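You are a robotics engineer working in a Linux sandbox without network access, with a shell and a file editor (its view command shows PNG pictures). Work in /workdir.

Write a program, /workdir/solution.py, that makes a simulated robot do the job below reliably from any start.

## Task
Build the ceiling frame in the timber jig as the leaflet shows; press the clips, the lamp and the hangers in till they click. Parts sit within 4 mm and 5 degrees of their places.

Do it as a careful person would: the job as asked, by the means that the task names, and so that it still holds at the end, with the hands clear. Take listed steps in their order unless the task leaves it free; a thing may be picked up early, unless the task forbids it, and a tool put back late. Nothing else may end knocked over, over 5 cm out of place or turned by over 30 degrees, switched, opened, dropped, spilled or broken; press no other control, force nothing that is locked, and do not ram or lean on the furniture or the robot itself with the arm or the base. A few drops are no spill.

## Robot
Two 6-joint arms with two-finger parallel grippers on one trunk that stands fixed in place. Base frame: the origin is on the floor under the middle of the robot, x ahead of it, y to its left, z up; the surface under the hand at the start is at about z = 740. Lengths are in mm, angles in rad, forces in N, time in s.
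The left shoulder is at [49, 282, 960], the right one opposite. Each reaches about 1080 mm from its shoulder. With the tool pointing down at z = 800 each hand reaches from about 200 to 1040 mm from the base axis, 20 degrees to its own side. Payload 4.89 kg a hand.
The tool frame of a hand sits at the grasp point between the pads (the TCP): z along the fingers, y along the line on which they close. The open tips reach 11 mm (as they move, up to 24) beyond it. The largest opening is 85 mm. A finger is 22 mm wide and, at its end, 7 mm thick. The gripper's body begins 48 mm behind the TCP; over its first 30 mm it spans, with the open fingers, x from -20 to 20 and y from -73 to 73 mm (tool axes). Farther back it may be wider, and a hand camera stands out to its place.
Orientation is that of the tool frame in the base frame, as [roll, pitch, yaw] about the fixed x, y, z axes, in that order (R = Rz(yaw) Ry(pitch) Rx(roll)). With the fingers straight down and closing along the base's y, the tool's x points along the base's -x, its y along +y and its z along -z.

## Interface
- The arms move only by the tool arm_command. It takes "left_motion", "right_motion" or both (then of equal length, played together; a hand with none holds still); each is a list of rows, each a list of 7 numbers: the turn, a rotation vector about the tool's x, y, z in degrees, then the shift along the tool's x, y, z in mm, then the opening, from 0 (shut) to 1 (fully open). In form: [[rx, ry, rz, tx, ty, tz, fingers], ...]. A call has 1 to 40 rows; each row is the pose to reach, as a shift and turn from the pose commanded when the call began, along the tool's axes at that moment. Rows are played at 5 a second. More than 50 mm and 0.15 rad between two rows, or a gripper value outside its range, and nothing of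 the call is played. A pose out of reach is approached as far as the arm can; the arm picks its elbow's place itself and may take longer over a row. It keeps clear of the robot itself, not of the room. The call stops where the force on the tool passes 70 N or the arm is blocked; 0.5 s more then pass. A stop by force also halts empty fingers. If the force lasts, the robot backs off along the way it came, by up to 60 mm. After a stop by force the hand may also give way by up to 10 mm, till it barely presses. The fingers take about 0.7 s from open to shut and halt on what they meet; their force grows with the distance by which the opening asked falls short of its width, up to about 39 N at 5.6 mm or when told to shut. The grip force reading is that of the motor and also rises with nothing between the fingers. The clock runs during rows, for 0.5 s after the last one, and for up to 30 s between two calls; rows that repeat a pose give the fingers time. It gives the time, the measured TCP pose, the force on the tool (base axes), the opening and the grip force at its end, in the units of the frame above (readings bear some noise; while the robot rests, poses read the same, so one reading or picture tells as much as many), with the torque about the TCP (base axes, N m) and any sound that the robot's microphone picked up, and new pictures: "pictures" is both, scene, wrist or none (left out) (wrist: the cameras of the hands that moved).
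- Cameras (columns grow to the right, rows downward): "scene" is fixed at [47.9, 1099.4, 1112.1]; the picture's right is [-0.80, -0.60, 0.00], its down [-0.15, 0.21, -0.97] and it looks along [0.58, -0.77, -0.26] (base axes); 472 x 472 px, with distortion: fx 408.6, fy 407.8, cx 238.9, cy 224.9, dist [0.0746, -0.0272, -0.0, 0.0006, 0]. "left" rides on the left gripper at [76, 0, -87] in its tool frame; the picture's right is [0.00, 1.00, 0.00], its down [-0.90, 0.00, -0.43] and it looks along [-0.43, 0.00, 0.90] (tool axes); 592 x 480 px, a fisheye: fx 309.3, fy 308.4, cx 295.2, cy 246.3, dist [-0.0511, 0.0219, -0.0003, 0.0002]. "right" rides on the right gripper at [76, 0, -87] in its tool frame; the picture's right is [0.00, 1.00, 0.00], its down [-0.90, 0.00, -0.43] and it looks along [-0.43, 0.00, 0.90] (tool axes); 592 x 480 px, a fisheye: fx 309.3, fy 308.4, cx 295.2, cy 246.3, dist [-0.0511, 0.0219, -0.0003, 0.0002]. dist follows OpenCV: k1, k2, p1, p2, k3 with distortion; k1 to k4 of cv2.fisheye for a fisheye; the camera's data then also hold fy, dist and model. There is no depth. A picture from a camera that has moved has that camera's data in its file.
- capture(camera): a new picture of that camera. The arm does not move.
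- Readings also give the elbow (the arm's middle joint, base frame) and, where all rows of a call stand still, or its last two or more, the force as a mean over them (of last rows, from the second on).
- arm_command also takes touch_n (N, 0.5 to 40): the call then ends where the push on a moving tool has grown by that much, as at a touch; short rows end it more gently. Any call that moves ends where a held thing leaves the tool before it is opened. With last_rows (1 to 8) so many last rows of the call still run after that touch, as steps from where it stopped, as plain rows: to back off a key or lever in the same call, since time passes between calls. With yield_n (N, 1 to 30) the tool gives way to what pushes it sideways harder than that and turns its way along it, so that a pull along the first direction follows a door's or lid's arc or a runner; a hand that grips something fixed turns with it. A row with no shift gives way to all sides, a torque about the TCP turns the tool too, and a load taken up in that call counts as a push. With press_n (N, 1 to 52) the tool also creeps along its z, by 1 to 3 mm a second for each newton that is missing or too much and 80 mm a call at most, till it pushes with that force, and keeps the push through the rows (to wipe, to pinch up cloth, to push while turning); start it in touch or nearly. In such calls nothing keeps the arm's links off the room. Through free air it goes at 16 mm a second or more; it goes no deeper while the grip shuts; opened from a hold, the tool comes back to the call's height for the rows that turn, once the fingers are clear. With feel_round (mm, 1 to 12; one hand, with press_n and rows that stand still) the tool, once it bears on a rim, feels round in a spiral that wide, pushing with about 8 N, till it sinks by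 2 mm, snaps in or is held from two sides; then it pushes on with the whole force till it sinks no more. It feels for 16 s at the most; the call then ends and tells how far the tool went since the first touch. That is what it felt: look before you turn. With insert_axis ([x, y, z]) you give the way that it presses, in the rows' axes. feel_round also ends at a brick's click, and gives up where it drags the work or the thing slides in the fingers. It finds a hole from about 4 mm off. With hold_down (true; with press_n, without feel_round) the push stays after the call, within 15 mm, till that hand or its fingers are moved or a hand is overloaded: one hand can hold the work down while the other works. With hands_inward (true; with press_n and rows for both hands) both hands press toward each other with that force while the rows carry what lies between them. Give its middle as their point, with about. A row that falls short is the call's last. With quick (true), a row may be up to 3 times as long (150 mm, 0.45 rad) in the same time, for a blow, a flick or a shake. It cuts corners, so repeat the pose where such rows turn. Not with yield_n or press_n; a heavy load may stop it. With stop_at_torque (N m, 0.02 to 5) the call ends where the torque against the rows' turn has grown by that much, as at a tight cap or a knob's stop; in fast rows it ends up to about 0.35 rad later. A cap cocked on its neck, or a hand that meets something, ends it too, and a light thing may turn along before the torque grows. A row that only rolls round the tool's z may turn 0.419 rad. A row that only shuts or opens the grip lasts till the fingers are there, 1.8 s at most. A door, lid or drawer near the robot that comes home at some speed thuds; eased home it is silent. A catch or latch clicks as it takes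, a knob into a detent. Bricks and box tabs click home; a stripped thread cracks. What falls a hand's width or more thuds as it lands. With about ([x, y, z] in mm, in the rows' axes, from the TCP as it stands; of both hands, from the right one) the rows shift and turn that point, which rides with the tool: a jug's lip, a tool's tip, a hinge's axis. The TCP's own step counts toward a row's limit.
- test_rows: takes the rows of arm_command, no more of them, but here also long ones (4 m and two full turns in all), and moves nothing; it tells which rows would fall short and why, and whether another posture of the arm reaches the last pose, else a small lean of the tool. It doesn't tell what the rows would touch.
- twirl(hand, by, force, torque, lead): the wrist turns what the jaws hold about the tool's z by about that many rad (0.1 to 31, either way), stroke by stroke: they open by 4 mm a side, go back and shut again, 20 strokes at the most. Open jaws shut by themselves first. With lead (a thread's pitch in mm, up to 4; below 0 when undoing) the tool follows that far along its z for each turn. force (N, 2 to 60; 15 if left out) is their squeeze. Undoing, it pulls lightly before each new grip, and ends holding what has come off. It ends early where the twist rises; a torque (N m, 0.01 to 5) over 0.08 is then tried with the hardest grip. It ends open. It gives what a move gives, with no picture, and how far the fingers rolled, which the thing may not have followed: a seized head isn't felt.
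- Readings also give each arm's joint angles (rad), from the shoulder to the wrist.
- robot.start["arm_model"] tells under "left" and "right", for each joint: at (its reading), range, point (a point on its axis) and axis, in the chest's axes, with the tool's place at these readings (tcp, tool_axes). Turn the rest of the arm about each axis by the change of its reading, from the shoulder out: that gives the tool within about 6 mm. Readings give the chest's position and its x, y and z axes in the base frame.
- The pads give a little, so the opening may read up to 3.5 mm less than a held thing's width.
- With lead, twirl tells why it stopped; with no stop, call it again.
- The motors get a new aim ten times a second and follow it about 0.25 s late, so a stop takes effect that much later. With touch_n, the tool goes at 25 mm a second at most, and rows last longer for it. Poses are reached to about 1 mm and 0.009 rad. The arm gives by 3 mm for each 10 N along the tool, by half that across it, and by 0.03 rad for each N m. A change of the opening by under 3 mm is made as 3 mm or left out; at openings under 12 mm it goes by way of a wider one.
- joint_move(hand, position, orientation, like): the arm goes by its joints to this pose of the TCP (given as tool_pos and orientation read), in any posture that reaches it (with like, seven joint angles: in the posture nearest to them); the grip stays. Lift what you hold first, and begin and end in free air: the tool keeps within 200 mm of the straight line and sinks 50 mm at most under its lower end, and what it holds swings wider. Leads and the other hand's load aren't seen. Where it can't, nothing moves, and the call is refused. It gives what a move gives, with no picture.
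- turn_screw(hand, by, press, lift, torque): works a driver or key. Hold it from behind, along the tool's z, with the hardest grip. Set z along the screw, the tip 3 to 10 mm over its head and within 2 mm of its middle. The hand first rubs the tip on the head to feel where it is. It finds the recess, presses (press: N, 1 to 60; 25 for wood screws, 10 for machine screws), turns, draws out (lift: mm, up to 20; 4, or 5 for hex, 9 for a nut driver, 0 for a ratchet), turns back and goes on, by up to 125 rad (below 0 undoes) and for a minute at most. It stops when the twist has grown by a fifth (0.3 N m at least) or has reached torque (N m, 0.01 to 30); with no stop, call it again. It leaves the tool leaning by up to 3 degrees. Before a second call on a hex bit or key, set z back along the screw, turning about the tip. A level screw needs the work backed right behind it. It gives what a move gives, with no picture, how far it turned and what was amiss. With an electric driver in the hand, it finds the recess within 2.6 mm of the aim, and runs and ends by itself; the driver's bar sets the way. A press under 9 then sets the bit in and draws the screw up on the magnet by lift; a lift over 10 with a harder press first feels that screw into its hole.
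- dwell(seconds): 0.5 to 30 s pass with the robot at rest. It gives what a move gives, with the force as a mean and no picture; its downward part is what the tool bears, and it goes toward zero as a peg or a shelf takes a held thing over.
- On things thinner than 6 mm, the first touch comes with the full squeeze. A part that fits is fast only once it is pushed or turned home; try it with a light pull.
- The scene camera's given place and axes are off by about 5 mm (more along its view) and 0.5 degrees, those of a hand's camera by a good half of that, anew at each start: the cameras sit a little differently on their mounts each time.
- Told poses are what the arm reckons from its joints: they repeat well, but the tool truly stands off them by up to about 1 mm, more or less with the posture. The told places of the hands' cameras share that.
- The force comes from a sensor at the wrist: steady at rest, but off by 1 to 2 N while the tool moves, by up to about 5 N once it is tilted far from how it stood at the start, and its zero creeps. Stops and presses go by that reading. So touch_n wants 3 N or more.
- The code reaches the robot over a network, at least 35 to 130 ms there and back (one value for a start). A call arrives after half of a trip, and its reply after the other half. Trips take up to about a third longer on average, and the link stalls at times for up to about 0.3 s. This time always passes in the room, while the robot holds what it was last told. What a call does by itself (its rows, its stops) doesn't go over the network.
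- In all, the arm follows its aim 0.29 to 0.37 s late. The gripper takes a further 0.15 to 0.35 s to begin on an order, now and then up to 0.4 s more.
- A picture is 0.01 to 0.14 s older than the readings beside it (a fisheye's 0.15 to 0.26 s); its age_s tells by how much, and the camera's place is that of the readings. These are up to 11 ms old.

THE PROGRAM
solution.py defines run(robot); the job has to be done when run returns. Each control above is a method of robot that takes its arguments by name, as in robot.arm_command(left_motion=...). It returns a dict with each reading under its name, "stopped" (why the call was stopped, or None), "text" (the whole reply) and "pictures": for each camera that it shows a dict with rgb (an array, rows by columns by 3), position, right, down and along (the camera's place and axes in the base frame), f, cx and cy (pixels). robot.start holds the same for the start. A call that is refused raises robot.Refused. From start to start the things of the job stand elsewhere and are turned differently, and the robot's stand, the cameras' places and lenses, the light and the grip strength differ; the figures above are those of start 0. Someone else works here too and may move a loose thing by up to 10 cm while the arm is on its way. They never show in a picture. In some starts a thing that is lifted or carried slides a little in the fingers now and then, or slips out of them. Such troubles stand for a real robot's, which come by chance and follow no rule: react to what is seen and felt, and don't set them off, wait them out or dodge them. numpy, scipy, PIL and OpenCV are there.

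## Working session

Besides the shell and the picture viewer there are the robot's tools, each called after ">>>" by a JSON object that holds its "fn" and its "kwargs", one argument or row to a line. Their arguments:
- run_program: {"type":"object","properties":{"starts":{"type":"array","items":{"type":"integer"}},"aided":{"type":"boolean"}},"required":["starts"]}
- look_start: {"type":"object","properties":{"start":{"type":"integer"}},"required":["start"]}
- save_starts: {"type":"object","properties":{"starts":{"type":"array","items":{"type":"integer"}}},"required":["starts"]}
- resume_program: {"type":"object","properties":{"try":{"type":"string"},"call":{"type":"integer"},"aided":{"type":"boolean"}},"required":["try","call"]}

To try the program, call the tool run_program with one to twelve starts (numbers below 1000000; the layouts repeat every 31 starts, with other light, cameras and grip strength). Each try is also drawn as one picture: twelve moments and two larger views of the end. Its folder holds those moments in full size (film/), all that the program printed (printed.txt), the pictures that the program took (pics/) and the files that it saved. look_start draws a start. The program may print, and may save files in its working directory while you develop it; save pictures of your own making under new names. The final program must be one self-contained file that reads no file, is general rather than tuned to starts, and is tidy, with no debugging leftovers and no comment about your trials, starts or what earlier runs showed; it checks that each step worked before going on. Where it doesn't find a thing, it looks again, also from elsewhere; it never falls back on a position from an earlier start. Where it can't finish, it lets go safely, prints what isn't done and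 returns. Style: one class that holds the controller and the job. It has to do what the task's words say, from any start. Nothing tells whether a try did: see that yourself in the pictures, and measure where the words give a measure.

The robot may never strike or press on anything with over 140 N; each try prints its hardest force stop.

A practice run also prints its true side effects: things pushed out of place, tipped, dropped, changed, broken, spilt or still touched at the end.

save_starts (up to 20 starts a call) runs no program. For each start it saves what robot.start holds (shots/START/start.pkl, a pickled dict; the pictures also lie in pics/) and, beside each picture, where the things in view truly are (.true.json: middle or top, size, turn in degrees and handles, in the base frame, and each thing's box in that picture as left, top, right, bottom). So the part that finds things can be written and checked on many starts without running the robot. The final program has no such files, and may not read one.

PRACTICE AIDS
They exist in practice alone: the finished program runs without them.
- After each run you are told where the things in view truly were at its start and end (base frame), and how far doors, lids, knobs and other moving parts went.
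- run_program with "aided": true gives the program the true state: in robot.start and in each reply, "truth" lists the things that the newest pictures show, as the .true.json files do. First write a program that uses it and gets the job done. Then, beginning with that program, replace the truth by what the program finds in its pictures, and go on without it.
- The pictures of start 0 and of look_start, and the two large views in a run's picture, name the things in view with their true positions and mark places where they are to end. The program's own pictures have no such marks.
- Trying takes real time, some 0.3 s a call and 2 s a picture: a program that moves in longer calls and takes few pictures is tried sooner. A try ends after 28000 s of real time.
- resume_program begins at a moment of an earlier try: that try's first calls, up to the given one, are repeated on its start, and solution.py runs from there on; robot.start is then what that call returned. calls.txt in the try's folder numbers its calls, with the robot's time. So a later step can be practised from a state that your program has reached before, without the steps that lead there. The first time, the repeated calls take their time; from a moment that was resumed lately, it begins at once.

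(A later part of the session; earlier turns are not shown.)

```bash
cd /workdir && sed -n 1,300p src/d_vision.py
```

```text
# ---------------------------------------------------------------- pictures

COLOURS = {  # bounds of warmth, greenness and brightness
    "yellow": ((0.55, 9), (0.22, 0.9), (40, 300)), "blue": ((-9, -0.3), (-1, 0.4), (35, 300)),
    "green": ((-1, 0.3), (0.4, 9), (30, 300)), "steel": ((-0.15, 0.08), (-0.07, 0.07), (62, 300)),
    "white": ((-0.15, 0.13), (-0.07, 0.08), (160, 300)), "black": ((-0.3, 0.2), (-0.15, 0.15), (-50, 98)),
    "wood": ((0.24, 0.75), (0.02, 0.22), (50, 300)), "paper": ((-0.03, 0.2), (-0.03, 0.1), (95, 300)),
    "table": ((0.17, 0.7), (-0.2, 0.0), (45, 300))}
SHADES = list(COLOURS) + ["unseen"]
TABLE_HUE = np.array([0.40, -0.08])
CELL = 4.0


def hues(rgb):
    """Warmth and greenness of each pixel."""
    red, green, blue = np.log(cv2.GaussianBlur(np.float32(rgb), (0, 0), 0.8) + 4).transpose(2, 0, 1)
    return np.dstack([red - blue, 2 * green - red - blue])


def colour_cast(rgb):
    """A camera's cast, taken from the brown of the table top."""
    hue = hues(rgb)[(rgb.mean(axis=2) > 60) & (rgb.mean(axis=2) < 150)] - TABLE_HUE
    offset = np.zeros(2)
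    for _ in range(12):
        weights = np.exp(-(((hue - offset) / (0.1, 0.04)) ** 2).sum(axis=1))
        offset = weights @ hue / (weights.sum() + 1e-9)
    return offset


def project(view, points):
    """Pixels of points given in the fisheye camera's frame."""
    radius = np.hypot(points[..., 0], points[..., 1]) + 1e-9
    angle = np.arctan2(radius, points[..., 2])
    scale = angle * np.polyval(np.r_[view.dist[::-1], 1.0], angle * angle) / radius
    return points[..., :2] * scale[..., None] * view.focal + view.centre


def sample(image, pixels):
    pixels = np.float32(pixels)
    return cv2.remap(image, pixels[..., 0], pixels[..., 1], cv2.INTER_LINEAR)


def eye(view):
    return view.told @ nudge(view.camera.mount)


def footprint(view, pieces, pose):
    """The pixels that convex pieces cover."""
    mask = np.zeros(view.tone.shape[:2], np.uint8)
    for piece in pieces:
        corners = apply(inverse(eye(view)) @ pose, piece)
        points = (corners[:, None] + corners).reshape(-1, 3) / 2
        if (points[:, 2] > 1).any():
            cv2.fillConvexPoly(mask, cv2.convexHull(np.int32(project(view, points[points[:, 2] > 1]))), 1)
    return mask


def make_view(picture, camera, tool, opening):
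    """A wrist picture with its colours sorted and with a mask of what the gripper leaves free."""
    rgb = picture["rgb"]
    told = shift(*picture["position"])
    told[:3, :3] = Rotation.from_matrix(np.array([picture[axis] for axis in ("right", "down", "along")]).T).as_matrix()
    view = Record(camera=camera, told=told, tool=tool, dist=np.array(picture["dist"]),
                  focal=np.array([picture["f"], picture["fy"]]), centre=np.array([picture["cx"], picture["cy"]]),
                  tone=cv2.GaussianBlur(16 * np.sqrt(np.float32(rgb)), (0, 0), 0.7))
    features = np.dstack([hues(rgb) - np.float32(camera.cast), (view.tone ** 2).mean(axis=2) / 256])
    softness = np.float32([0.06, 0.05, 24])
    view.shades = np.zeros(rgb.shape[:2] + (len(SHADES),), np.float32)
    for k, bounds in enumerate(COLOURS.values()):
        low, high = np.float32(bounds).T
        view.shades[..., k] = np.clip(0.5 + np.minimum(features - low, high - features) / softness, 0, 1).min(axis=2)
    rows, columns = np.indices(rgb.shape[:2])
    lit = np.uint8(np.hypot(columns - view.centre[0], rows - view.centre[1]) < 325)
    view.lit, view.free = [np.float32(cv2.erode(mask, np.ones((13, 13)), borderValue=0))
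                           for mask in (lit, lit & ~footprint(view, gripper_pieces(opening), tool))]
    view.gripper = [Record(kind=gripper_kind(round(opening + 0.5)), pose=tool)]
    return view


# ---------------------------------------------------------------- fitting shapes to pictures

def centre(thing):
    return apply(thing.pose, thing.kind.middle)


def misfit(sort, pose, other):
    """Distance and angle between two poses of a thing, taken at its middle and with its symmetry in mind."""
    middle = shift(*sort.middle)
    return min((apart(pose @ middle, other @ twin @ middle) for twin in sort.twins), key=sum)


def rests_on_table(thing):
    return any(np.allclose(thing.pose[2], rest[2], atol=0.01) for rest in thing.kind.rests)


def outline(body, point):
    """The edge samples of a shape that show from a point in its frame, the way across them and the colours beside."""
    facing = [np.einsum("ij,ij->i", side, point - body.points) > 0 for side in body.sides]
    sharp = np.einsum("ij,ij->i", *body.sides) < 0.85
    broadside = np.linalg.norm(np.cross(unit(body.points - point), body.along), axis=1)
    spaced = np.arange(len(broadside)) * 0.618 % 1 < 1.2 * broadside
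    index = np.flatnonzero(((facing[0] != facing[1]) | (facing[0] & sharp)) & spaced)
    sight = body.points[index] - point
    distance = np.linalg.norm(sight, axis=1)
    across = unit(np.cross(sight, body.along[index]))
    depth, face = np.array([cast(body, point, unit(sight + side * across)) for side in (-0.2, 0.2)]).transpose(1, 0, 2)
    face = face.astype(int)
    colours = np.where(np.isinf(depth), "unseen", body.colours[face])
    flush = (body.planes[face[0], :3] * body.planes[face[1], :3]).sum(axis=1) > 0.85
    seam = (depth.max(axis=0) < distance + 2.5) & (colours[0] == colours[1]) & flush
    shown = (depth.max(axis=0) > distance - 0.6) & ~seam
    shades = (colours[..., None] == np.array(SHADES)).argmax(axis=2).T
    return index[shown], across[shown], shades[shown]


def edges(thing, view, others):
    """Where the edges of a thing should show, and by how many pixels they move per mm. None if they are out of sight."""
    camera, body = eye(view), thing.kind.body
    index, across, shades = outline(body, apply(inverse(thing.pose), camera[:3, 3]))
    to_camera = inverse(camera) @ thing.pose
    points = apply(to_camera, body.points[index])
    pixels = project(view, points)
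    shown = sample(view.lit, pixels[None])[0] > 0.99 if len(index) else np.zeros(0, bool)
    distance = np.linalg.norm(points, axis=1)
    for other in [*others, *view.gripper]:
        middle = apply(inverse(camera), centre(other))
        near = shown & (np.linalg.norm(np.cross(unit(points), middle), axis=1) < other.kind.radius)
        if other is not thing and near.any():
            frame = inverse(other.pose) @ camera
            shown[near] = cast(other.kind.body, frame[:3, 3], unit(points[near]) @ frame[:3, :3].T)[0] > distance[near]
    if shown.sum() < 8:
        return None
    points, pixels = points[shown], pixels[shown]
    flow = np.stack([project(view, points + 0.1 * step) - pixels for step in np.eye(3)], axis=2) / 0.1
    tangent, sideways = [np.einsum("ijk,ik->ij", flow, way[shown] @ to_camera[:3, :3].T) for way in (body.along[index], across)]
    normals = unit(tangent[:, ::-1] * (1, -1))
    normals *= np.sign((normals * sideways).sum(axis=1))[:, None]
    course = np.abs(body.along[index[shown]]).argmax(axis=1)
    weights = (np.bincount(course)[course] + 8.0) ** -0.5  # edges that run a rare way count for more
    return Record(view=view, points=apply(camera, points), pixels=pixels, normals=normals, shades=shades[shown],
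                  weights=weights / weights.mean(), gain=np.einsum("ij,ijk->ik", normals, flow) @ camera[:3, :3].T, share=shown.mean())


def slopes(seen, frame):
    """Pixels by which the edges move for each of the six numbers of a nudge in this frame."""
    gain = seen.gain @ frame[:3, :3]
    return np.c_[gain, np.radians(np.cross(apply(inverse(frame), seen.points), gain))]


def profiles(seen, offsets):
    """Contrast across each edge at these pixel offsets, and the share of the colours due on its two sides."""
    def line(aside):
        return seen.pixels[:, None] + (offsets + aside)[:, None] * seen.normals[:, None]
    contrast = np.linalg.norm(sample(seen.view.tone, line(0.75)) - sample(seen.view.tone, line(-0.75)), axis=2)
    sides = [np.take_along_axis(sample(seen.view.shades, line(aside)), seen.shades[:, None], axis=2) for aside in (-2, 2)]
    return contrast, sides[0], sides[1]


def matches(seen, window):
    """The offset of the likeliest true edge near each drawn one, and whether there is any."""
    offsets = np.arange(-window - 0.2, window + 0.3, 0.2)
    contrast = profiles(seen, offsets)[0]
    peaks = (contrast[:, 1:-1] >= contrast[:, :-2]) & (contrast[:, 1:-1] >= contrast[:, 2:])
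    strength = peaks * contrast[:, 1:-1] * np.exp(-(offsets[1:-1] / window) ** 2)
    return offsets[1:-1][strength.argmax(axis=1)], strength.max(axis=1) > 7


def move(group, frame, step):
    for thing in group:
        thing.pose = frame @ nudge(step) @ inverse(frame) @ thing.pose


def sightings(group, views, others):
    return [seen for seen in (edges(thing, view, others) for thing in group for view in views) if seen]


def search(group, views, others, frame, spread):
    """Try poses within the spread about the present one and keep that at which edges and colours agree best."""
    found = sightings(group, views, others)
    if not found:
        return
    motion = np.vstack([slopes(seen, frame) for seen in found]) * spread
    reach = int(np.clip(np.percentile(np.abs(motion).sum(axis=1), 90), 3, 80))
    response = []
    for seen in found:
        contrast, before, after = profiles(seen, np.arange(-reach, reach + 0.1, 0.5))
        step = (before - after) @ (1, -1)
        response.append(np.tanh(contrast / 35) + 0.7 * step * (seen.shades[:, :1] != seen.shades[:, 1:]))
    weights = np.concatenate([seen.weights for seen in found])
    keep, weights = np.unique(np.searchsorted(weights.cumsum(), np.arange(700) / 700 * weights.sum()), return_counts=True)
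    response, motion, weights = np.vstack(response)[keep], motion[keep], weights / 700
    response = np.pad(response - response.mean(axis=1, keepdims=True), ((0, 0), (1, 1)))
    chance = np.random.default_rng(0).uniform(-1, 1, (5, 1400, 6)) * (np.asarray(spread) > 0)
    stiffness, ways = np.linalg.eigh((motion.T * weights) @ motion)
    best = np.zeros((1, 6))
    for width, steps in zip((1, 0.45, 0.25, 0.12, 0.06), chance):
        slack = (1 + stiffness.clip(0) / (width * stiffness.clip(1e-6).max() ** 0.5 * 0.6) ** 2) ** -0.5
        steps = np.vstack([width * steps[::2], steps[1::2] @ (ways * slack * width ** 0.3) @ ways.T])
        trials = np.vstack([best, best[np.arange(len(steps)) % len(best)] + steps]).clip(-1.5, 1.5)
        smooth = ndimage.gaussian_filter1d(response, max(0.5, 0.15 * width * reach), axis=1)
        columns = np.clip(2 * (trials @ motion.T + reach) + 1.5, 0, response.shape[1] - 1).astype(int)
        scores = smooth[np.arange(len(motion)), columns] @ weights - 0.01 * (trials ** 2).sum(axis=1)
        best = trials[np.argsort(-scores)[:int(30 * width)]]
    move(group, frame, best[0] * spread)


def robust_step(design, misses, prior, pull=0.0):
    """Least squares that discounts outliers; prior holds the spread of each unknown, pull its expected value."""
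    step = np.zeros(design.shape[1])
    for width in (1.5, 1.0, 0.7, 0.5, 0.5):
        weighted = design.T / (1 + ((misses - design @ step) / width) ** 2)
        step = np.linalg.solve(weighted @ design + np.diag(prior ** -2.0), weighted @ misses + pull * prior ** -2.0)
    return step


def level_frame(thing):
    """Upright axes at a thing's middle, with x along its length."""
    return shift(*centre(thing)) @ turn("z", np.degrees(np.arctan2(thing.pose[1, 0], thing.pose[0, 0])))


def fit(group, views, others, spread, frame=None):
    """Move things as one, within a spread of mm and degrees in this frame, till they lie as the pictures show."""
    frame = level_frame(group[0]) if frame is None else frame
    spread, start = np.array(spread, float), group[0].pose
    for scale in (1.0, 0.35):
        search(group, views, others, frame, spread * scale)
    for window in (2.5, 1.8):
        rows = [(slopes(seen, frame), *matches(seen, window)) for seen in sightings(group, views, others)]
        if rows:
            design, misses, good = (np.concatenate(column) for column in zip(*rows))
            back = as_nudge(inverse(frame) @ start @ inverse(group[0].pose) @ frame)
            move(group, frame, robust_step(design[good], misses[good], 0.1 * spread + 1e-5, back))
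    return agreement(group, views, others)


def fits_from(thing, starts, views, others, spread, frame=None):
    """Fit a thing from several nudges of its pose. Gives the agreement of each, with its pose."""
    results = []
    for start in starts:
        trial = Record(kind=thing.kind, pose=thing.pose)
        move([trial], level_frame(thing) if frame is None else frame, start)
        rest = [other for other in others if other is not thing]
        fit([trial], views, rest, spread, frame)
        results.append(fit([trial], views, rest, np.minimum(spread, 2), frame))
        results[-1].pose = trial.pose
    return results


def fit_held(part, view, pads):
    """The pose of a part between the pads, where it may have slid down or turned."""
    starts = [(*-depth * pads[2, :3], 0, angle, 0) for depth, angle in ((0, 0), (3, 0), (6, 0), (9, 0), (4, 5), (4, -5))]
    results = fits_from(part, starts, [view], [], (4, 3, 4, 1.5, 4, 2), pads)
    if max(seen.edges for seen in results) < 0.55:
        starts = [(x, 0, z, 0, angle, 0) for x, z in ((0, 0), (0, -8), (0, 8), (8, 0), (-8, 0)) for angle in range(-16, 17, 8)]
        results += fits_from(part, starts, [view], [], (5, 3, 5, 1.5, 5, 2), pads)
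    return max(results, key=lambda seen: seen.edges - 0.003 * sum(misfit(part.kind, part.pose, seen.pose)))


def level_spread(sort, distance):
    """The spread of a thing that may have slid so far on the table."""
    return distance, distance, 0, 0, 0, min(np.degrees(1.2 * distance / sort.radius), 25)


def agreement(group, views, others):
    """How well the pictures bear out a pose: the share of edges met, of colours met, and of the thing in sight."""
    found = sightings(group, views, others)
    if not found:
        return Record(edges=0.0, colours=0.0, share=0.0, score=0.0, count=0)
    met, due, shades = [], [], []
    for seen in found:
        leeway = max(1.1, 0.45 * np.linalg.norm(seen.gain, axis=1).mean())
        misses, good = matches(seen, leeway + 0.9)
        met.append(good & (np.abs(misses) < leeway))
        _, before, after = profiles(seen, np.zeros(1))
        due.append(np.c_[before[:, 0, 0], after[:, 0, 1]])
        shades.append(seen.shades)
    due, shades = np.vstack(due), np.vstack(shades)
    groups = [due[shades == k] for k in range(len(COLOURS)) if (shades == k).any()]
    weights = np.sqrt([len(group) for group in groups])
    colours = np.exp(weights @ np.log([group.mean() + 0.02 for group in groups]) / max(weights.sum(), 1))
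    met = np.average(np.concatenate(met), weights=np.concatenate([seen.weights for seen in found]))
    return Record(edges=met, colours=colours, share=max(seen.share for seen in found), score=np.sqrt(met * colours),
                  count=len(due))


def merit(seen):
    return seen.score * min(seen.share / 0.3, 1)


def best_views(thing, views, count=3):
    """The views that show a thing nearest and least hidden."""
    def worth(view):
        points = apply(inverse(eye(view)) @ thing.pose, thing.kind.body.points[::7])
        return sample(view.free, project(view, points)[None]).mean() ** 2 / np.linalg.norm(points, axis=1).mean()
    return sorted(views, key=worth, reverse=True)[:count]


def displacement(view, fixed, others):
```

```bash
cd /workdir && sed -n 301,600p src/d_vision.py
```

```text
    """By how much things that stand fast seem displaced in a picture; None if they don't show well."""
    copies = [Record(kind=thing.kind, pose=thing.pose) for thing in fixed]
    others = copies + [other for other in others if not any(other is thing for thing in fixed)]
    seen = fit(copies, [view], others, (3, 3, 2, 0.3, 0.3, 0.5), shift(*view.tool[:3, 3]))
    return copies[0].pose @ inverse(fixed[0].pose) if seen.edges > 0.45 and seen.count > 100 else None


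def anchor(view, fixed, others):
    """Correct a picture's viewpoint by the things that stand fast."""
    error = displacement(view, fixed, others)
    if error is not None:
        view.told = inverse(error) @ view.told
        view.gripper[0].pose = inverse(error) @ view.tool


def sight_fingers(camera, views):
    """Correct a camera's place by the open fingers, which alone stay sharp in the mean of its pictures."""
    own = [view for view in views if view.camera is camera]
    view = Record(**vars(own[0]))
    view.tone, view.shades = np.mean([v.tone for v in own], axis=0), np.mean([v.shades for v in own], axis=0)
    view.told, view.gripper = inverse(view.tool) @ view.told, []
    for spread in ((6, 6, 9, 0, 0, 0), (2, 2, 3, 0, 0, 0)):
        tips = Record(kind=FINGERTIPS, pose=np.eye(4))
        fit([tips], [view], [], spread, eye(view))
        camera.mount[:3] -= tips.pose[:3, 3] @ eye(view)[:3, :3]
    return view


def calibrate(things, views, finger_views):
    """Solve for how the cameras sit on their mounts together with the places of the things."""
    cameras = [view.camera for view in finger_views]
    tips = Record(kind=FINGERTIPS, pose=np.eye(4))
    for window in (4.0, 3.0, 2.0, 1.8):
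        design, misses = [], []
        for k, thing in enumerate(things + [tips]):
            for seen in (sightings([tips], finger_views, []) if thing is tips
                         else sightings([thing], best_views(thing, views, 8), things)):
                offsets, good = matches(seen, window)
                rows = np.zeros((len(offsets), len(cameras) + len(things), 6))
                rows[:, [camera is seen.view.camera for camera in cameras].index(True)] = -slopes(seen, eye(seen.view))
                if thing is not tips:
                    rows[:, len(cameras) + k] = slopes(seen, shift(*centre(thing)))
                copies = 6 if thing is tips else 1
                design += [rows[good].reshape(-1, rows[0].size)] * copies
                misses += [offsets[good]] * copies
        prior = np.r_[np.tile([0.6] * 3 + [0.06] * 3, len(cameras)), np.tile([1, 1, 1e-5, 1e-5, 1e-5, 1], len(things))]
        pull = np.r_[-np.concatenate([camera.mount for camera in cameras]), np.zeros(6 * len(things))]
        steps = robust_step(np.vstack(design), np.concatenate(misses), prior, pull).reshape(-1, 6)
        for camera, step in zip(cameras, steps):
            camera.mount = camera.mount + step
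        for thing, step in zip(things, steps[len(cameras):]):
            move([thing], shift(*centre(thing)), step)


# ---------------------------------------------------------------- finding things on the table

def plan_view(views, low, high, known=()):
    """A function that gives the colours of a level plane over the table, blended from all views."""
    ground = np.stack(np.meshgrid(*[np.arange(a, b, CELL) for a, b in zip(low, high)], indexing="ij"), axis=2)
    sources = []
    for view in views:
        fresh = 1 - np.any([footprint(view, thing.kind.body.pieces, thing.pose) for thing in known], axis=0)
        sources.append(np.dstack([view.shades[..., :-1] * np.float32(fresh * view.free)[..., None], view.free]))

    @functools.cache
    def layer(level):
        points = np.dstack([ground, np.full(ground.shape[:2], TABLE + 2 * CELL * level)])
        total = np.zeros(ground.shape[:2] + (len(SHADES),), np.float32)
        for view, source in zip(views, sources):
            local = apply(inverse(eye(view)), points)
            nearness = (400 / np.linalg.norm(local, axis=2)) ** 6
            total += sample(source, project(view, local)) * np.float32(nearness)[..., None]
        return np.ascontiguousarray((total / (total[..., -1:] + 1e-3)).transpose(2, 0, 1))
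    return Record(ground=ground, layer=layer)


def stencil(sort, rest):
    """Weighted probes (x, y, level, colour, weight) for the look of a thing from above and for the ground around it."""
    corners = apply(rest, sort.body.corners)
    pitch = max(3.0, sort.radius / 18)
    axes = [np.arange(-a, a + 0.1, pitch) for a in np.abs(corners[:, :2]).max(axis=0) + max(13, 2.5 * pitch)]
    spots = np.stack(np.meshgrid(*axes), axis=2).reshape(-1, 2)
    depth, face = cast(sort.body, apply(inverse(rest), np.c_[spots, np.full(len(spots), TABLE + 400)]),
                       np.tile(-rest[2, :3], (len(spots), 1)))
    colours = np.where(np.isinf(depth), "", sort.body.colours[face])
    levels = np.round(np.clip(400 - depth, 0, None) / (2 * CELL))
    probes = []
    usable = (levels < 16) & (colours != "unseen")
    groups = [(colour, colours == colour, (1.0, -0.8)) for colour in COLOURS if colour in colours]
    for colour, patch, weights in groups + [("table", np.isfinite(depth), (-0.4, 0.4))]:
        gap = cKDTree(spots[patch]).query(spots)[0]
        for chosen, weight in zip((patch, (gap > 3) & (gap < max(13, 2.5 * pitch))), weights):
            index = np.random.default_rng(0).permutation(np.flatnonzero(chosen & usable))[:60]
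            probes += [(*spots[i], levels[i], SHADES.index(colour), weight * patch.sum() ** 0.3 / len(index)) for i in index]
    probes = np.array(probes)
    return probes / np.r_[1, 1, 1, 1, probes[:, 4].clip(0).sum()]


def candidates(sort, rest, plan, top, count):
    """The likeliest poses of a thing that lies this way."""
    probes, margin = stencil(sort, rest), int(1.3 * sort.radius / CELL) + 8
    rows, columns = plan.ground.shape[:2]
    planes = {(level, shade): np.pad(plan.layer(level)[int(shade)], margin) for level, shade in set(map(tuple, probes[:, 2:4]))}
    yaws = sort.yaws
    scores = np.zeros((len(yaws), rows, columns), np.float32)
    for score, yaw in zip(scores, yaws):
        cells = np.round(probes[:, :2] @ turn("z", yaw)[:2, :2].T / CELL).astype(int) + margin
        for (i, j), (level, shade, weight) in zip(cells, probes[:, 2:]):
            score += np.float32(weight) * planes[level, shade][i:i + rows, j:j + columns]
    best, poses = scores.max(axis=0) * (beyond(top, plan.ground) < 0), []
    for _ in range(count):
        i, j = np.unravel_index(best.argmax(), best.shape)
        first = scores[:, i, j].argmax()
        second = np.where(np.abs(np.sin(np.radians(yaws - yaws[first]))) > 0.7, scores[:, i, j], 0).argmax()
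        poses += [(scores[k, i, j], shift(*plan.ground[i, j]) @ turn("z", yaws[k]) @ rest) for k in (first, second)
                  if best[i, j] > 0.15 and scores[k, i, j] > 0.75 * best[i, j]]
        best[np.linalg.norm(plan.ground - plan.ground[i, j], axis=2) < 45] = 0
    return poses


def table_top(plan):
    """The outline of the table: the hull of the largest brown patch."""
    brown = ndimage.binary_opening(plan.layer(0)[SHADES.index("table")] > 0.6, iterations=3)
    labels = ndimage.label(ndimage.binary_dilation(brown, iterations=8))[0] * brown
    patch = plan.ground[labels == np.bincount(labels[brown]).argmax()]
    return ConvexHull(cv2.boxPoints(cv2.minAreaRect(np.float32(patch)))).equations


def beyond(top, points):
    """How far points lie outside the table's outline."""
    return (np.asarray(points)[..., :2] @ top[:, :2].T + top[:, 2]).max(axis=-1)


def overlaps(thing, other):
    """Whether much of a thing lies within the bounds of another."""
    points, corners = apply(inverse(other.pose) @ thing.pose, thing.kind.body.points), other.kind.body.corners
    return ((points > corners.min(axis=0) - 3) & (points < corners.max(axis=0) + 3)).all(axis=1).mean() > 0.3


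def find(sort, count, rests, plan, top, views, known, least=0.5):
    """Up to so many things of a sort that lie on the table, are not known yet and meet the least share of edges."""
    guesses = [guess for rest in rests for guess in candidates(sort, rest, plan, top, count + 1)]
    fitted = []
    for likeness, pose in sorted(guesses, key=lambda guess: -guess[0])[:2 * (count + len(rests))]:
        thing = Record(kind=sort, pose=pose, place=None)
        if not any(overlaps(thing, other) for other in known + [other for other in fitted if sort is LEAFLET]):
            starts = [(x, 0, 0, 0, 0, 0) for x in range(-sort.doubt, sort.doubt + 1, 22)]
            seen = max(fits_from(thing, starts, best_views(thing, views, 4), known, level_spread(sort, 12)), key=merit)
            thing.pose, thing.score = seen.pose, merit(seen) ** 0.7 * likeness ** 0.3
            if seen.edges > least and thing.score > 0.76 * least:
                fitted.append(thing)
    found = []
    for thing in sorted(fitted, key=lambda thing: -thing.score):
        if not any(overlaps(thing, other) for other in known + found):
            found.append(thing)
    return found[:count]


# ---------------------------------------------------------------- finding a part that lies askew or on top of others

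GRAIN = 4  # pixels between sight lines


def sight_lines(view):
    """The directions of a grid of pixels, in the base frame."""
    pixels = np.dstack(np.indices(view.free.shape)[::-1])[::GRAIN, ::GRAIN]
    offsets, angles = (pixels - view.centre) / view.focal, np.linspace(0, 1.5, 60)
    angle = np.interp(np.linalg.norm(offsets, axis=2), angles * np.polyval(np.r_[view.dist[::-1], 1], angles ** 2), angles)
    return np.dstack([unit(offsets) * np.sin(angle)[..., None], np.cos(angle)]) @ eye(view)[:3, :3].T


def surprises(view, known, top):
    """Sight lines, how far they run among the known things, and what speaks for something new of each colour on them."""
    origin, rays = eye(view)[:3, 3], sight_lines(view)
    depth = (origin[2] - TABLE) / np.maximum(-rays[..., 2], 0.01)
    due = np.where(beyond(top, origin + rays * depth[..., None]) < -8, "table", "unseen").astype(object)
    for thing in known:
        near = np.linalg.norm(np.cross(rays, centre(thing) - origin), axis=2) < thing.kind.radius
        reach, face = cast(thing.kind.body, apply(inverse(thing.pose), origin), rays[near] @ thing.pose[:3, :3])
        due[near] = np.where(reach < depth[near], "unseen" if thing.kind is LEAFLET else thing.kind.body.colours[face], due[near])
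        depth[near] = np.minimum(reach, depth[near])
    shades = view.shades[::GRAIN, ::GRAIN].copy()
    shades[..., -1] = shades[..., [SHADES.index("steel"), SHADES.index("black")]].max(axis=2)
    nearby = ndimage.maximum_filter(due[..., None] == np.array(SHADES), (3, 3, 1))
    nearby[..., [SHADES.index("table"), SHADES.index("wood")]] = True
    explained = np.maximum((shades * nearby).max(axis=2), 0.8 * nearby[..., -1])[..., None]
    gain = (shades * (1 - explained) - (1 - shades) * (0.3 + 0.7 * explained)) * view.free[::GRAIN, ::GRAIN, None]
    return Record(view=view, origin=origin, rays=rays, depth=depth, gain=np.float32(gain))


def hot_spots(sort, clues, spot, reach, count):
    """Points within reach of a spot on which all views agree that something new of the sort's colours is there."""
    grid = np.stack(np.mgrid[-reach:reach + 1:8, -reach:reach + 1:8, 4:125:8], axis=3) + (*spot[:2], TABLE)
    own = [SHADES.index(colour) for colour in set(sort.body.colours)]
    heat = 1.0
    for clue in clues:
        pixels = project(clue.view, apply(inverse(eye(clue.view)), grid)).reshape(len(grid), -1, 2)
        hidden = 1 - sample(clue.view.free, pixels)
        heat = heat * (sample(clue.gain[..., own].max(axis=2).clip(0), pixels / GRAIN) + 0.3 * hidden + 0.02)
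    heat, spots = ndimage.gaussian_filter(heat.reshape(grid.shape[:3]), min(sort.radius, 60) / 24), []
    for _ in range(count):
        spots.append(grid.reshape(-1, 3)[heat.argmax()])
        heat[np.linalg.norm(grid - spots[-1], axis=3) < 60] = 0
    return spots


def relief(known, spot):
    """A function that tells by how much points sink into the known things near a spot, or float above them."""
    low = spot[:2] - 360
    origins = np.stack(np.mgrid[0:720:2, 0:720:2, 400:401], axis=3).reshape(-1, 3) + (*low, TABLE)
    heights = np.full(len(origins), TABLE)
    for thing in known:
        local, corners = apply(inverse(thing.pose), origins), apply(thing.pose, thing.kind.body.corners)
        near = ((origins > corners.min(axis=0)) & (origins < corners.max(axis=0)))[:, :2].all(axis=1)
        heights[near] = np.maximum(heights[near], TABLE + 400 - cast(thing.kind.body, local[near], -thing.pose[2:3, :3])[0])
    lowest, highest = [bound(heights.reshape(360, 360), 3) for bound in (ndimage.minimum_filter, ndimage.maximum_filter)]

    def gap(points):
        i, j = np.clip((points[:, :2] - low) / 2 + 0.5, 0, 359).astype(int).T
        return min((points[:, 2] - lowest[i, j]).min(), 0) + max((points[:, 2] - highest[i, j]).min(), 0)
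    return gap


def colour_score(sort, pose, lines, gap):
    """How much of what is new on these sight lines a part explains at a pose, less a fine if nothing bears it there."""
    origins, rays = apply(inverse(pose), lines.origins), lines.rays @ pose[:3, :3]
    near = np.flatnonzero(np.isfinite(cast(sort.bulk, origins, rays)[0]))
    reach, face = cast(sort.body, origins[near], rays[near])
    gain = lines.gain[near, (sort.body.colours[face, None] == np.array(SHADES)).argmax(axis=1)]
    mirroring = (sort.body.colours[face] == "steel") & (sort.body.planes[face, :3] @ pose[2, :3] < 0.4)
    fine = max(abs(gap(apply(pose, sort.body.points))) - 3, 0) / 40
    return np.where(mirroring & (gain < 0), 0.25 * gain, gain) @ (reach < lines.depth[near] + 2) - fine * len(near)


def colour_poses(part, clues, spot, gap):
    """The poses about a spot that explain the colours best, from random guesses that climb uphill."""
    sort, chance = part.kind, np.random.default_rng(0)
    rows = np.vstack([np.dstack([np.broadcast_to(clue.origin, clue.rays.shape), clue.rays, clue.depth, clue.gain])
                      [np.linalg.norm(np.cross(clue.rays, spot - clue.origin), axis=2) < 1.5 * sort.radius] for clue in clues])
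    chosen = rows[chance.permutation(len(rows))[:int(30 * sort.radius)]]
    lines = Record(origins=chosen[:, :3], rays=chosen[:, 3:6], depth=chosen[:, 6],
                   gain=chosen[:, 7:] * len(rows) / max(len(chosen), 1))
    wide = np.r_[np.ptp(sort.body.corners, axis=0) / 9, 12, [min(700 / sort.radius, 12)] * 2]

    def near(pose, scale):
        return pose @ shift(*sort.middle) @ nudge(chance.normal(size=6) * wide * scale) @ shift(*-sort.middle)

    def score(pose):
        return colour_score(sort, pose, lines, gap)
    tumbled = [nudge((0, 0, 0, *vector)) for vector in Rotation.random(1000, 0).as_rotvec(degrees=True)]
    level = [turn("z", yaw) @ rest for rest in sort.rests[:1] * 6 + [part.pose] * 4 for yaw in range(0, 360, 4)]
    results = []
    for turns in (tumbled, level):
        guesses = [near(shift(*spot - apply(pose, sort.middle)) @ pose, 0.7) for pose in turns]
        guesses = [shift(z=-gap(apply(pose, sort.body.points))) @ pose for pose in guesses]
        for pose in sorted(guesses, key=score)[-12:]:
            for scale in (1, 1, 0.7, 0.7, 0.5, 0.5, 0.3, 0.3, 0.2, 0.15):
                pose = max([pose] + [near(pose, scale) for _ in range(14)], key=score)
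            results.append(Record(pose=pose, worth=score(pose), score=score))
    return results


def find_askew(part, views, known, top):
    """The agreement and pose of a part that may lie in any way near its last place, or None."""
    sort, chance = part.kind, np.random.default_rng(0)
    clues, gap = [surprises(view, known, top) for view in views], relief(known, centre(part))
    guesses = [guess for spot in hot_spots(sort, clues, centre(part), 200, 2) for guess in colour_poses(part, clues, spot, gap)]
    best = max(guesses, key=lambda guess: guess.worth)
    if best.worth < 15:
        return None

    def rank(seen):
        return (seen.edges - 0.3) * np.sqrt(seen.count * seen.colours * max(best.score(seen.pose), 0))
    results = []
    for guess in guesses:
        if guess.score is best.score and guess.worth > 0.6 * best.worth:
            results += fits_from(Record(kind=sort, pose=guess.pose), [np.zeros(6)], views, known, (7, 6, 6, 9, 6, 6))
    for seen in sorted(results, key=rank)[-3:]:
        for _ in range(2):
            starts = chance.normal(size=(5, 6)) * (4, 3, 3, 7, *[min(300 / sort.radius, 6)] * 2)
            seen = max([seen] + fits_from(Record(kind=sort, pose=seen.pose), starts, views, known, (5, 4, 4, 6, 4, 4)), key=rank)
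        results.append(seen)
    return max(results, key=rank)
```

```bash
cd /workdir && cat src/e_plan.py; cat hooks.py mk.py t11.py
```

```text
# ---------------------------------------------------------------- planning

HOVER = 55.0  # the hand looks at a part from this far above its grasp


def raised(poses, height):
    return shift(z=height) @ poses


def backed(tools, distance):
    """Tool poses drawn back as nearly upward as the jaws allow."""
    jaws = tools[..., :3, 1]
    result = tools.copy()
    result[..., :3, 3] += distance * unit(UP - jaws * jaws[..., 2:])
    return result


def clearance(hand, poses, balls, things):
    """For each tool pose, the least gap between the balls or the arm and any thing; -1 if out of reach or in the table."""
    poses = np.reshape(poses, (-1, 4, 4))
    _, allowed, skeleton = posture(hand, poses)
    points = np.concatenate([balls[:, :3] @ poses[:, :3, :3].transpose(0, 2, 1) + poses[:, None, :3, 3], skeleton], axis=1)
    radii = np.broadcast_to(np.r_[balls[:, 3], np.full(skeleton.shape[1], 60.0)], points.shape[:2])
    allowed &= ((points[..., 2] - radii).min(axis=1) > TABLE + 1.5) & (np.linalg.norm(skeleton[:, :5, :2], axis=2) > 260).all(axis=1)
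    gaps = np.full(points.shape[:2], 30.0)
    for thing in things:
        local, corners = apply(inverse(thing.pose), points), thing.kind.bulk.corners
        reach = radii + thing.kind.berth
        near = np.maximum(corners.min(axis=0) - local, local - corners.max(axis=0)).max(axis=2) < reach + 30
        if near.any():
            gaps[near] = np.minimum(gaps[near], distances(thing.kind, local[near]) - reach[near])
    return np.where(allowed, gaps.min(axis=1), -1.0)


def between(hand, start, end, stride):
    """Poses from start to end on a straight line, turning the way that the arm's joints allow."""
    first, last = posture(hand, [start, end])[0]
    change = last - first
    swing = np.abs(change[[0, 4, 5]]).sum() + abs(change[1] + change[2] - change[3])
    by_joints = apart(start, end)[1] > 20 or abs(change[5]) > 2
    turning = swing if by_joints else np.radians(apart(start, end)[1])
    count = int(max(np.linalg.norm(end[:3, 3] - start[:3, 3]) / stride, turning / 0.13)) + 1
    poses = []
    for share in np.arange(1, count + 1) / count:
        pose = tool_axes(hand, first + change * share) if by_joints else start @ nudge(as_nudge(inverse(start) @ end) * share)
        pose[:3, 3] = start[:3, 3] + (end[:3, 3] - start[:3, 3]) * share
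        poses.append(pose)
    return poses


def halfway(hand, start, end, share, position):
    """A pose at this position that has made a share of the turn from start to end."""
    first, last = posture(hand, [start, end])[0]
    return shift(*position) @ tool_axes(hand, first + (last - first) * share)


def route(hand, start, end, balls, things, stride):
    """A free way between two poses: straight if possible, else over or round what is in the way. None if there is none."""
    a, b = start[:3, 3], end[:3, 3]
    ways = [[]] + [[raised(start, max(top - a[2], 0)), raised(end, max(top - b[2], 0))]
                   for top in max(a[2], b[2]) + np.array([0, 25, 50, 90, 140, 220])]
    chance = np.random.default_rng(0)
    home = SHOULDER * (1, 1 if hand == "left" else -1, 1) + (450, 0, 0)
    for _ in range(150):
        shares = np.sort(chance.choice([0, 0.5, 1], 2))
        spots = [spot + (home - spot) * chance.uniform(0, 0.7) * (1, chance.uniform(), 0) + chance.uniform(-1, 1, 3) * (30, 60, 0)
                 + UP * chance.choice([0, 30, 60, 120, 200]) for spot in (a, b)]
        ways.append([halfway(hand, start, end, share, spot) for share, spot in zip(shares, spots)])

    def length(way):
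        return np.linalg.norm(np.diff([pose[:3, 3] for pose in [start, *way, end]], axis=0) * (1, 1, 1.5), axis=1).sum()
    ends = clearance(hand, [start, end], balls, things).clip(0)
    for margin in (18.0, 6.0):
        for way in sorted(ways, key=length):
            stops = [start, *way, end]
            poses = np.array([pose for here, there in zip(stops, stops[1:]) if max(apart(here, there)) > 0.01
                              for pose in between(hand, here, there, stride)] or [end])
            if posture(hand, poses)[1].all():
                needed = np.min([gap - 1 + 0.15 * np.linalg.norm(poses[:, :3, 3] - spot, axis=1)
                                 for gap, spot in zip(ends, (a, b))], axis=0).clip(None, margin)
                if all((clearance(hand, poses[k::3], balls, things) >= needed[k::3]).all() for k in range(min(3, len(poses)))):
                    return list(poses)
    return None


def lookouts(hand, spot, yaw, things):
    """Free poses from which a hand, turned by so many degrees, sees a spot; the best first."""
    heading = np.degrees(np.arctan2(*(spot - SHOULDER * (1, 1 if hand == "left" else -1, 1))[1::-1]))
    poses = np.array([shift(*spot) @ turn("z", heading) @ turn("y", -lean) @ turn("x", yaw / 4) @ shift(z=distance)
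                      @ turn("z", yaw) @ DOWN for lean in (0, 15, 30, 45, 60) for distance in (160, 210, 280)])
    return poses[clearance(hand, poses, hand_balls(FULL_OPENING), things) > 25]


def strain(hand, tools):
    """How awkward tool poses are for an arm; inf if out of reach, on the spot or hovering, or if far from level."""
    flat = tools.reshape(-1, 4, 4)
    cost = np.where((np.abs(flat[:, 2, 1]) < 0.72) & (flat[:, 2, 2] < -0.2), 0.0, np.inf)
    usable = flat[cost == 0]
    extra = (np.degrees(np.arccos(-usable[:, 2, 2].clip(-1, 1))) / 40) ** 2 + 18 * np.abs(usable[:, 2, 1])
    for height in (0, HOVER + 15):
        joints = posture(hand, backed(usable, height))[0]
        slack = np.minimum(joints - JOINT_LOW, JOINT_HIGH - joints).min(axis=1)
        extra += np.where(slack > 0.08, 0.05 / slack.clip(0.08), np.inf)
    cost[cost == 0] = extra
    return cost.reshape(tools.shape[:-2])


def access(hand, tool, width, things, extras=(24, 14, 9)):
    """The cost of coming down to a grasp between other things, and the opening that leaves the most room."""
    poses = np.array([backed(tool, height) for height in (0, 12, 28, HOVER)])
    best = (np.inf, width + extras[-1])
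    if clearance(hand, poses, hand_balls(round(width)), things).min() > 1:
        for extra in extras:
            opening = min(round(width + extra), FULL_OPENING)
            gap = min(clearance(hand, poses, hand_balls(opening), things).min(), (opening - width) * 0.75)
            if gap > 1:
                best = min(best, (12 / gap, opening))
            if gap > 8:
                break
    return best


def cheapest(costs, check, limit=60):
    """The entry of a cost table that is least once the slow, further cost of check(index) is added."""
    best = (np.inf, None)
    for flat in np.argsort(costs, axis=None)[:limit]:
        index = np.unravel_index(flat, costs.shape)
        if costs[index] + 2.5 >= best[0]:
            break
        total = costs[index] + check(index)
        if total < best[0]:
            best = (total, index)
    return best


def grasp_costs(part, poses, seating):
    """For each hand, pose and grasp, how awkward it is to hold the part there."""
    grasps = part.kind.grasps
    costs = np.array([strain(hand, poses[:, None] @ [grasp.pose for grasp in grasps]) for hand in HANDS])
    return costs + [grasp.cost / 2 if grasp.firm or not seating else np.inf for grasp in grasps]


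def picks(part, pose, things, barred=()):
    """For each hand and grasp, the cost of taking a part from a pose."""
    costs = grasp_costs(part, pose[None], False)[:, 0]
    for side, k in np.argwhere(np.isfinite(costs)):
        grasp = part.kind.grasps[k]
        costs[side, k] += np.inf if (side, k) in barred else access(HANDS[side], pose @ grasp.pose, grasp.width, things)[0]
    return costs


def transfer(part, taking, ends, things, seating):
    """The best way to bring a part to one of some poses with one grasp, given the costs of taking it; or None."""
    grasps = part.kind.grasps

    def check(index):
        side, end, k = index
        return access(HANDS[side], ends[end] @ grasps[k].pose, grasps[k].width, things, (14, 9))[0]
    cost, index = cheapest(taking[:, None] + grasp_costs(part, ends, seating), check, 200)
    if index is None:
        return None
    side, end, k = index
    return Record(cost=cost, part=part, hand=HANDS[side], grasp=grasps[k], end=ends[end], key=(side, k), direct=seating)


def free_spots(part, things, top, count=8):
    """Open places on the table for setting a part down, the best for both arms first."""
    spots = np.array([(x, y, TABLE + 10) for x in range(350, 1000, 30) for y in range(-450, 700, 30)], float)
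    gaps = np.min([distances(thing.kind, apply(inverse(thing.pose), spots)) for thing in things], axis=0)
    gaps = np.minimum(gaps, -beyond(top, spots)) - min(part.kind.radius, 65)
    reach = np.hypot(spots[:, 0] - SHOULDER[0], np.abs(spots[:, 1]) + SHOULDER[1])
    costs = np.where(gaps > 5, (reach - 700).clip(0) / 50 + (60 - gaps).clip(0) / 12, np.inf)
    chosen = []
    while len(chosen) < count and np.isfinite(costs.min()):
        chosen.append(spots[costs.argmin()])
        costs[np.linalg.norm(spots - chosen[-1], axis=1) < 80] = np.inf
    return chosen


def rests_at(part, spot, things, top):
    """The poses in which a part can be set down at a spot."""
    sort = part.kind
    rests = sort.rests[:1] + [rest for rest in sort.rests[1:] if np.abs(rest[2, :3]).max() > 0.999]
    poses = []
    for rest, yaw in itertools.product(rests, range(0, 360, 30)):
        pose = shift(*spot[:2]) @ turn("z", yaw) @ rest
        points = apply(pose, sort.bulk.points)
        if beyond(top, points).max() < -15 and all(distances(thing.kind, apply(inverse(thing.pose), points)).min() > 12
                                                   for thing in things):
            poses.append(pose)
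    return np.array(poses).reshape(-1, 4, 4)


def resting_places(held, things, top):
    """The poses in which a part can be set down with the present hold, the easiest first."""
    results = []
    for spot in free_spots(held.part, things, top):
        poses = rests_at(held.part, spot, things, top)
        tools = poses @ inverse(held.offset)
        costs = strain(held.hand, tools) + [apart(pose, held.part.pose)[0] / 100 for pose in poses]
        cost, index = cheapest(costs, lambda index: access(held.hand, tools[index], held.grasp.width, things, (14, 9))[0], 8)
        results += [(cost, poses[index])] if index else []
    return [pose for _, pose in sorted(results, key=lambda result: result[0])]


def relay(part, taking, ends, things, top):
    """The first of two transfers that bring a part to its seat by way of a spot on the table, or None."""
    best, seating = None, grasp_costs(part, ends, True).min(axis=1)
    for spot in free_spots(part, things, top):
        poses = rests_at(part, spot, things, top)
        there = grasp_costs(part, poses, False)
        rough = sum((there + other[:, None]).min(axis=(0, 2), initial=np.inf) for other in (taking, seating))
        for k in np.argsort(rough)[:min(3, np.isfinite(rough).sum())]:
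            first = transfer(part, taking, poses[k:k + 1], things, False)
            second = first and transfer(part, picks(part, poses[k], things), ends, things, True)
            if second and (best is None or first.cost + second.cost < best.cost):
                first.cost += second.cost
                best = first
        if best and best.cost < 12 + taking.min():
            break
    return best

# ---- dev hooks
import sys, pickle as _pk, traceback as _tb, copy as _cp
np.set_printoptions(precision=1,suppress=True,linewidth=200)
_F=FrameBuilder;_log=open('log.txt','w');_n=[0,0]
def _w(*a): print(*[round(float(x),2) if isinstance(x,(float,np.floating)) else x for x in a],file=_log,flush=True)
_F.note=lambda s,*a:_w('   *',*a)
_KN={id(k):k.name for k in (JIG,LEAFLET,LONG,BLUE,CLIP,BRACKET,LAMP,HANGER)}
def _state(s):
    return dict(things=[(t.kind.name,t.pose,t.place) for t in s.things],top=s.top,cams=_cp.deepcopy(s.cameras),jaws=dict(s.jaws),
      held=s.held and ([t is s.held.part for t in s.things].index(True),s.held.offset))
class _R:
    def __init__(s,r): s.r=r;s.start=r.start;s.Refused=r.Refused;s.b=None
    def arm_command(s,**k):
        h='left' if 'left_motion' in k else 'right';rows=k[h+'_motion'];_n[1]+=1
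        r=s.r.arm_command(**k)
        ex={a:b for a,b in r.items() if not a.startswith(('left','right','chest','stopped')) and a not in('text','pictures','truth','stopped','time')}
        _w(f'  #{_n[1]} t{r["time"]:.0f}',h[0],len(rows),{a:b for a,b in k.items() if 'motion' not in a} or '',np.array(r[h+'_tool_pos']),'F',np.array(r[h+'_ft_force']),'w',r[h+'_grip_width'],(r['stopped'] or '').replace('the force on the tool changed by as much as was asked','touch').replace('stopped in ','').split(';')[0][:70],ex or '')
        return r
    def capture(s,camera):
        r=s.r.capture(camera=camera);_n[1]+=1;s.b.truth=r.get('truth');p=dict(r['pictures'][camera]);p['rgb']=cv2.imencode('.png',p['rgb'])[1]
        _pk.dump(dict(pic=p,hand=camera,tool=s.b.tool(camera),w=s.b.width(camera),state=_state(s.b),call=_n[1],truth=s.b.truth),open(f'v{_n[0]:03d}.pkl','wb'));_w(f'  #{_n[1]} pic',_n[0]);_n[0]+=1
        return r
def _wrap(name,show):
    f=getattr(_F,name)
    def g(s,*a,**k):
        r=f(s,*a,**k);show(s,r,*a);return r
    setattr(_F,name,g)
def _tilt(T): return round(np.degrees(np.arccos(np.clip(-T[2,2],-1,1))))
def _chosen(s,p,step,*a):
    _pk.dump(_state(s),open(f'state{_n[1]:03d}.pkl','wb'))
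    _w('==',step.kind.name,p and f'{"direct" if p.direct else "RELAY"} {p.hand} cost {p.cost:.1f} from {centre(p.part)} to {p.end[:3,3]} tilt {_tilt(p.part.pose@p.grasp.pose)},{_tilt(p.end@p.grasp.pose)}')
_wrap('choose',_chosen)
_fh=fit_held
def fit_held(part,view,pads):
    r=_fh(part,view,pads);_w('     inhand',as_nudge(inverse(pads)@r.pose@inverse(part.pose)@pads),'e%.2f'%r.edges);return r
def _inhand(s,r,h,v):
    p=s.held.part;T=[t for t in s.truth or [] if t['name']==p.kind.name]
    if T:
        t=min(T,key=lambda t:np.linalg.norm(t['centre']-centre(p)));R=s.tool(h)
        _w('     HELD true',apply(inverse(R),t['centre']),'mine',apply(inverse(R),centre(p)),'tilt',t['tilt'],round(np.degrees(np.arccos(p.pose[2,2].clip(-1,1)))),'yaw',t['yaw'],round(np.degrees(np.arctan2(p.pose[1,0],p.pose[0,0]))))
_wrap('fit_in_hand',_inhand)
_wrap('relocate',lambda s,r,p,h:_w('   relocated',r,centre(p),p.pose[2,:3],'true',[(t['centre'],t['tilt']) for t in s.truth or [] if t['name']==p.kind.name and np.linalg.norm(t['centre']-centre(p))<120]))
_wrap('survey',lambda s,r:_w('   survey',[(t.kind.name[:4],*map(int,centre(t)[:2].round()),round(float(getattr(t,'score',0)),2)) for t in s.things if t.place is None],*[np.array2string(c.mount,precision=2) for c in s.cameras.values()]))
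_fit=fit
def fit(group,views,others,spread,frame=None):
    thing=group[0];P=thing.pose;F=level_frame(thing) if frame is None else frame;r=_fit(group,views,others,spread,frame)
    if len(views)==1 and sys._getframe(1).f_code.co_name!='fits_from': _w('     fit',thing.kind.name[:6],as_nudge(inverse(F)@thing.pose@inverse(P)@F),'e%.2f c%.2f sh%.2f'%(r.edges,r.colours,r.share))
    return r
_print=print
def print(*a,**k):
    _print(*a,**k) if k else _print('#%d'%_n[1],*a)
    if not k: _print('!!',*a,file=_log,flush=True)
def run(robot):
    r=_R(robot)
    if RESUME: r.start=dict(r.start,pictures={h:dict(rgb=np.full((9,9,3),100,np.uint8)) for h in HANDS})
    b=r.b=_F(r)
    try:
        if RESUME:
            st=_pk.load(open(RESUME,'rb'));K={k.name:k for k in (JIG,LEAFLET,LONG,BLUE,CLIP,BRACKET,LAMP,HANGER)};_n[1]=int(RESUME[-7:-4])
            b.things=[Record(kind=K[n],pose=p,place=pl,score=1.) for n,p,pl in st['things']];b.jig=b.things[0];b.top=st['top'];b.cameras=st['cams'];b.jaws=st['jaws']
            for step in STEPS: b.carry_out(step)
            for h in HANDS: b.park(h)
        else: b.build()
    except Exception: print(_tb.format_exc()[-900:])
import glob,sys
s=''.join(open(f).read() for f in sorted(glob.glob('/workdir/src/[a-z]_*.py')))
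if len(sys.argv)>1: s+='\nRESUME=%r\n'%(sys.argv[2] if len(sys.argv)>2 else None)+open('/workdir/hooks.py').read()
open('/workdir/solution.py','w').write(s)
from dv2 import *
exec(open('src/f_job.py').read())
LEAF.update({1:(1033,104,-83)})
for a in sys.argv[1:]:
    t0=time.time()
    if '_' in a:
        s=int(a.split('start')[1])%31;V=[rv(a,k) for k in range(8)];c={h:Record(mount=np.zeros(6)) for h in HANDS}
        for v in V: v.camera=c[v.hand]
    else: s=int(a);V,c=views_of(s)
    b=FrameBuilder.__new__(FrameBuilder);b.top=None;FV=[sight_fingers(m,V) for m in c.values()];o=[];E=[]
    for least in (.35,.5):
        b.spot_things(V,[],least);calibrate([t for t in b.things if t.kind not in(LEAFLET,LAMP)],V,FV)
    known=b.things
    for t in known:
        K=t.kind;tr=[(c_,y) for n,c_,y,_ in TR[s] if n==K.name]+([(np.array(LEAF[s]),LEAF[s][2])] if K is LEAFLET and s in LEAF else [])
        p=centre(t);yaw=np.degrees(np.arctan2(t.pose[1,0],t.pose[0,0]));bad=False
        if tr:
            c_,y=min(tr,key=lambda a:np.linalg.norm(a[0][:2]-p[:2]));bad=np.linalg.norm(p[:2]-c_[:2])>6 or (K not in(LAMP,HANGER) and abs((yaw-y+90)%180-90)>2)
            if K in(CLIP,LONG,BLUE): E.append(p[:2]-c_[:2])
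        if bad or t.score<.5: o.append(K.name[:3]+'%.0f'%(100*t.score)+('!(%.0f,%.0f)'%(*(p-c_)[:2],) if bad else ''))
    if len(known)<14: o.append('MISSING')
    print(a,'%.0fs'%(time.time()-t0),*o,np.sqrt(np.mean(np.square(E))).round(1),flush=True);pickle.dump([(t.kind.name,t.pose) for t in known],open(f'v/found{s}.pkl','wb'))
```

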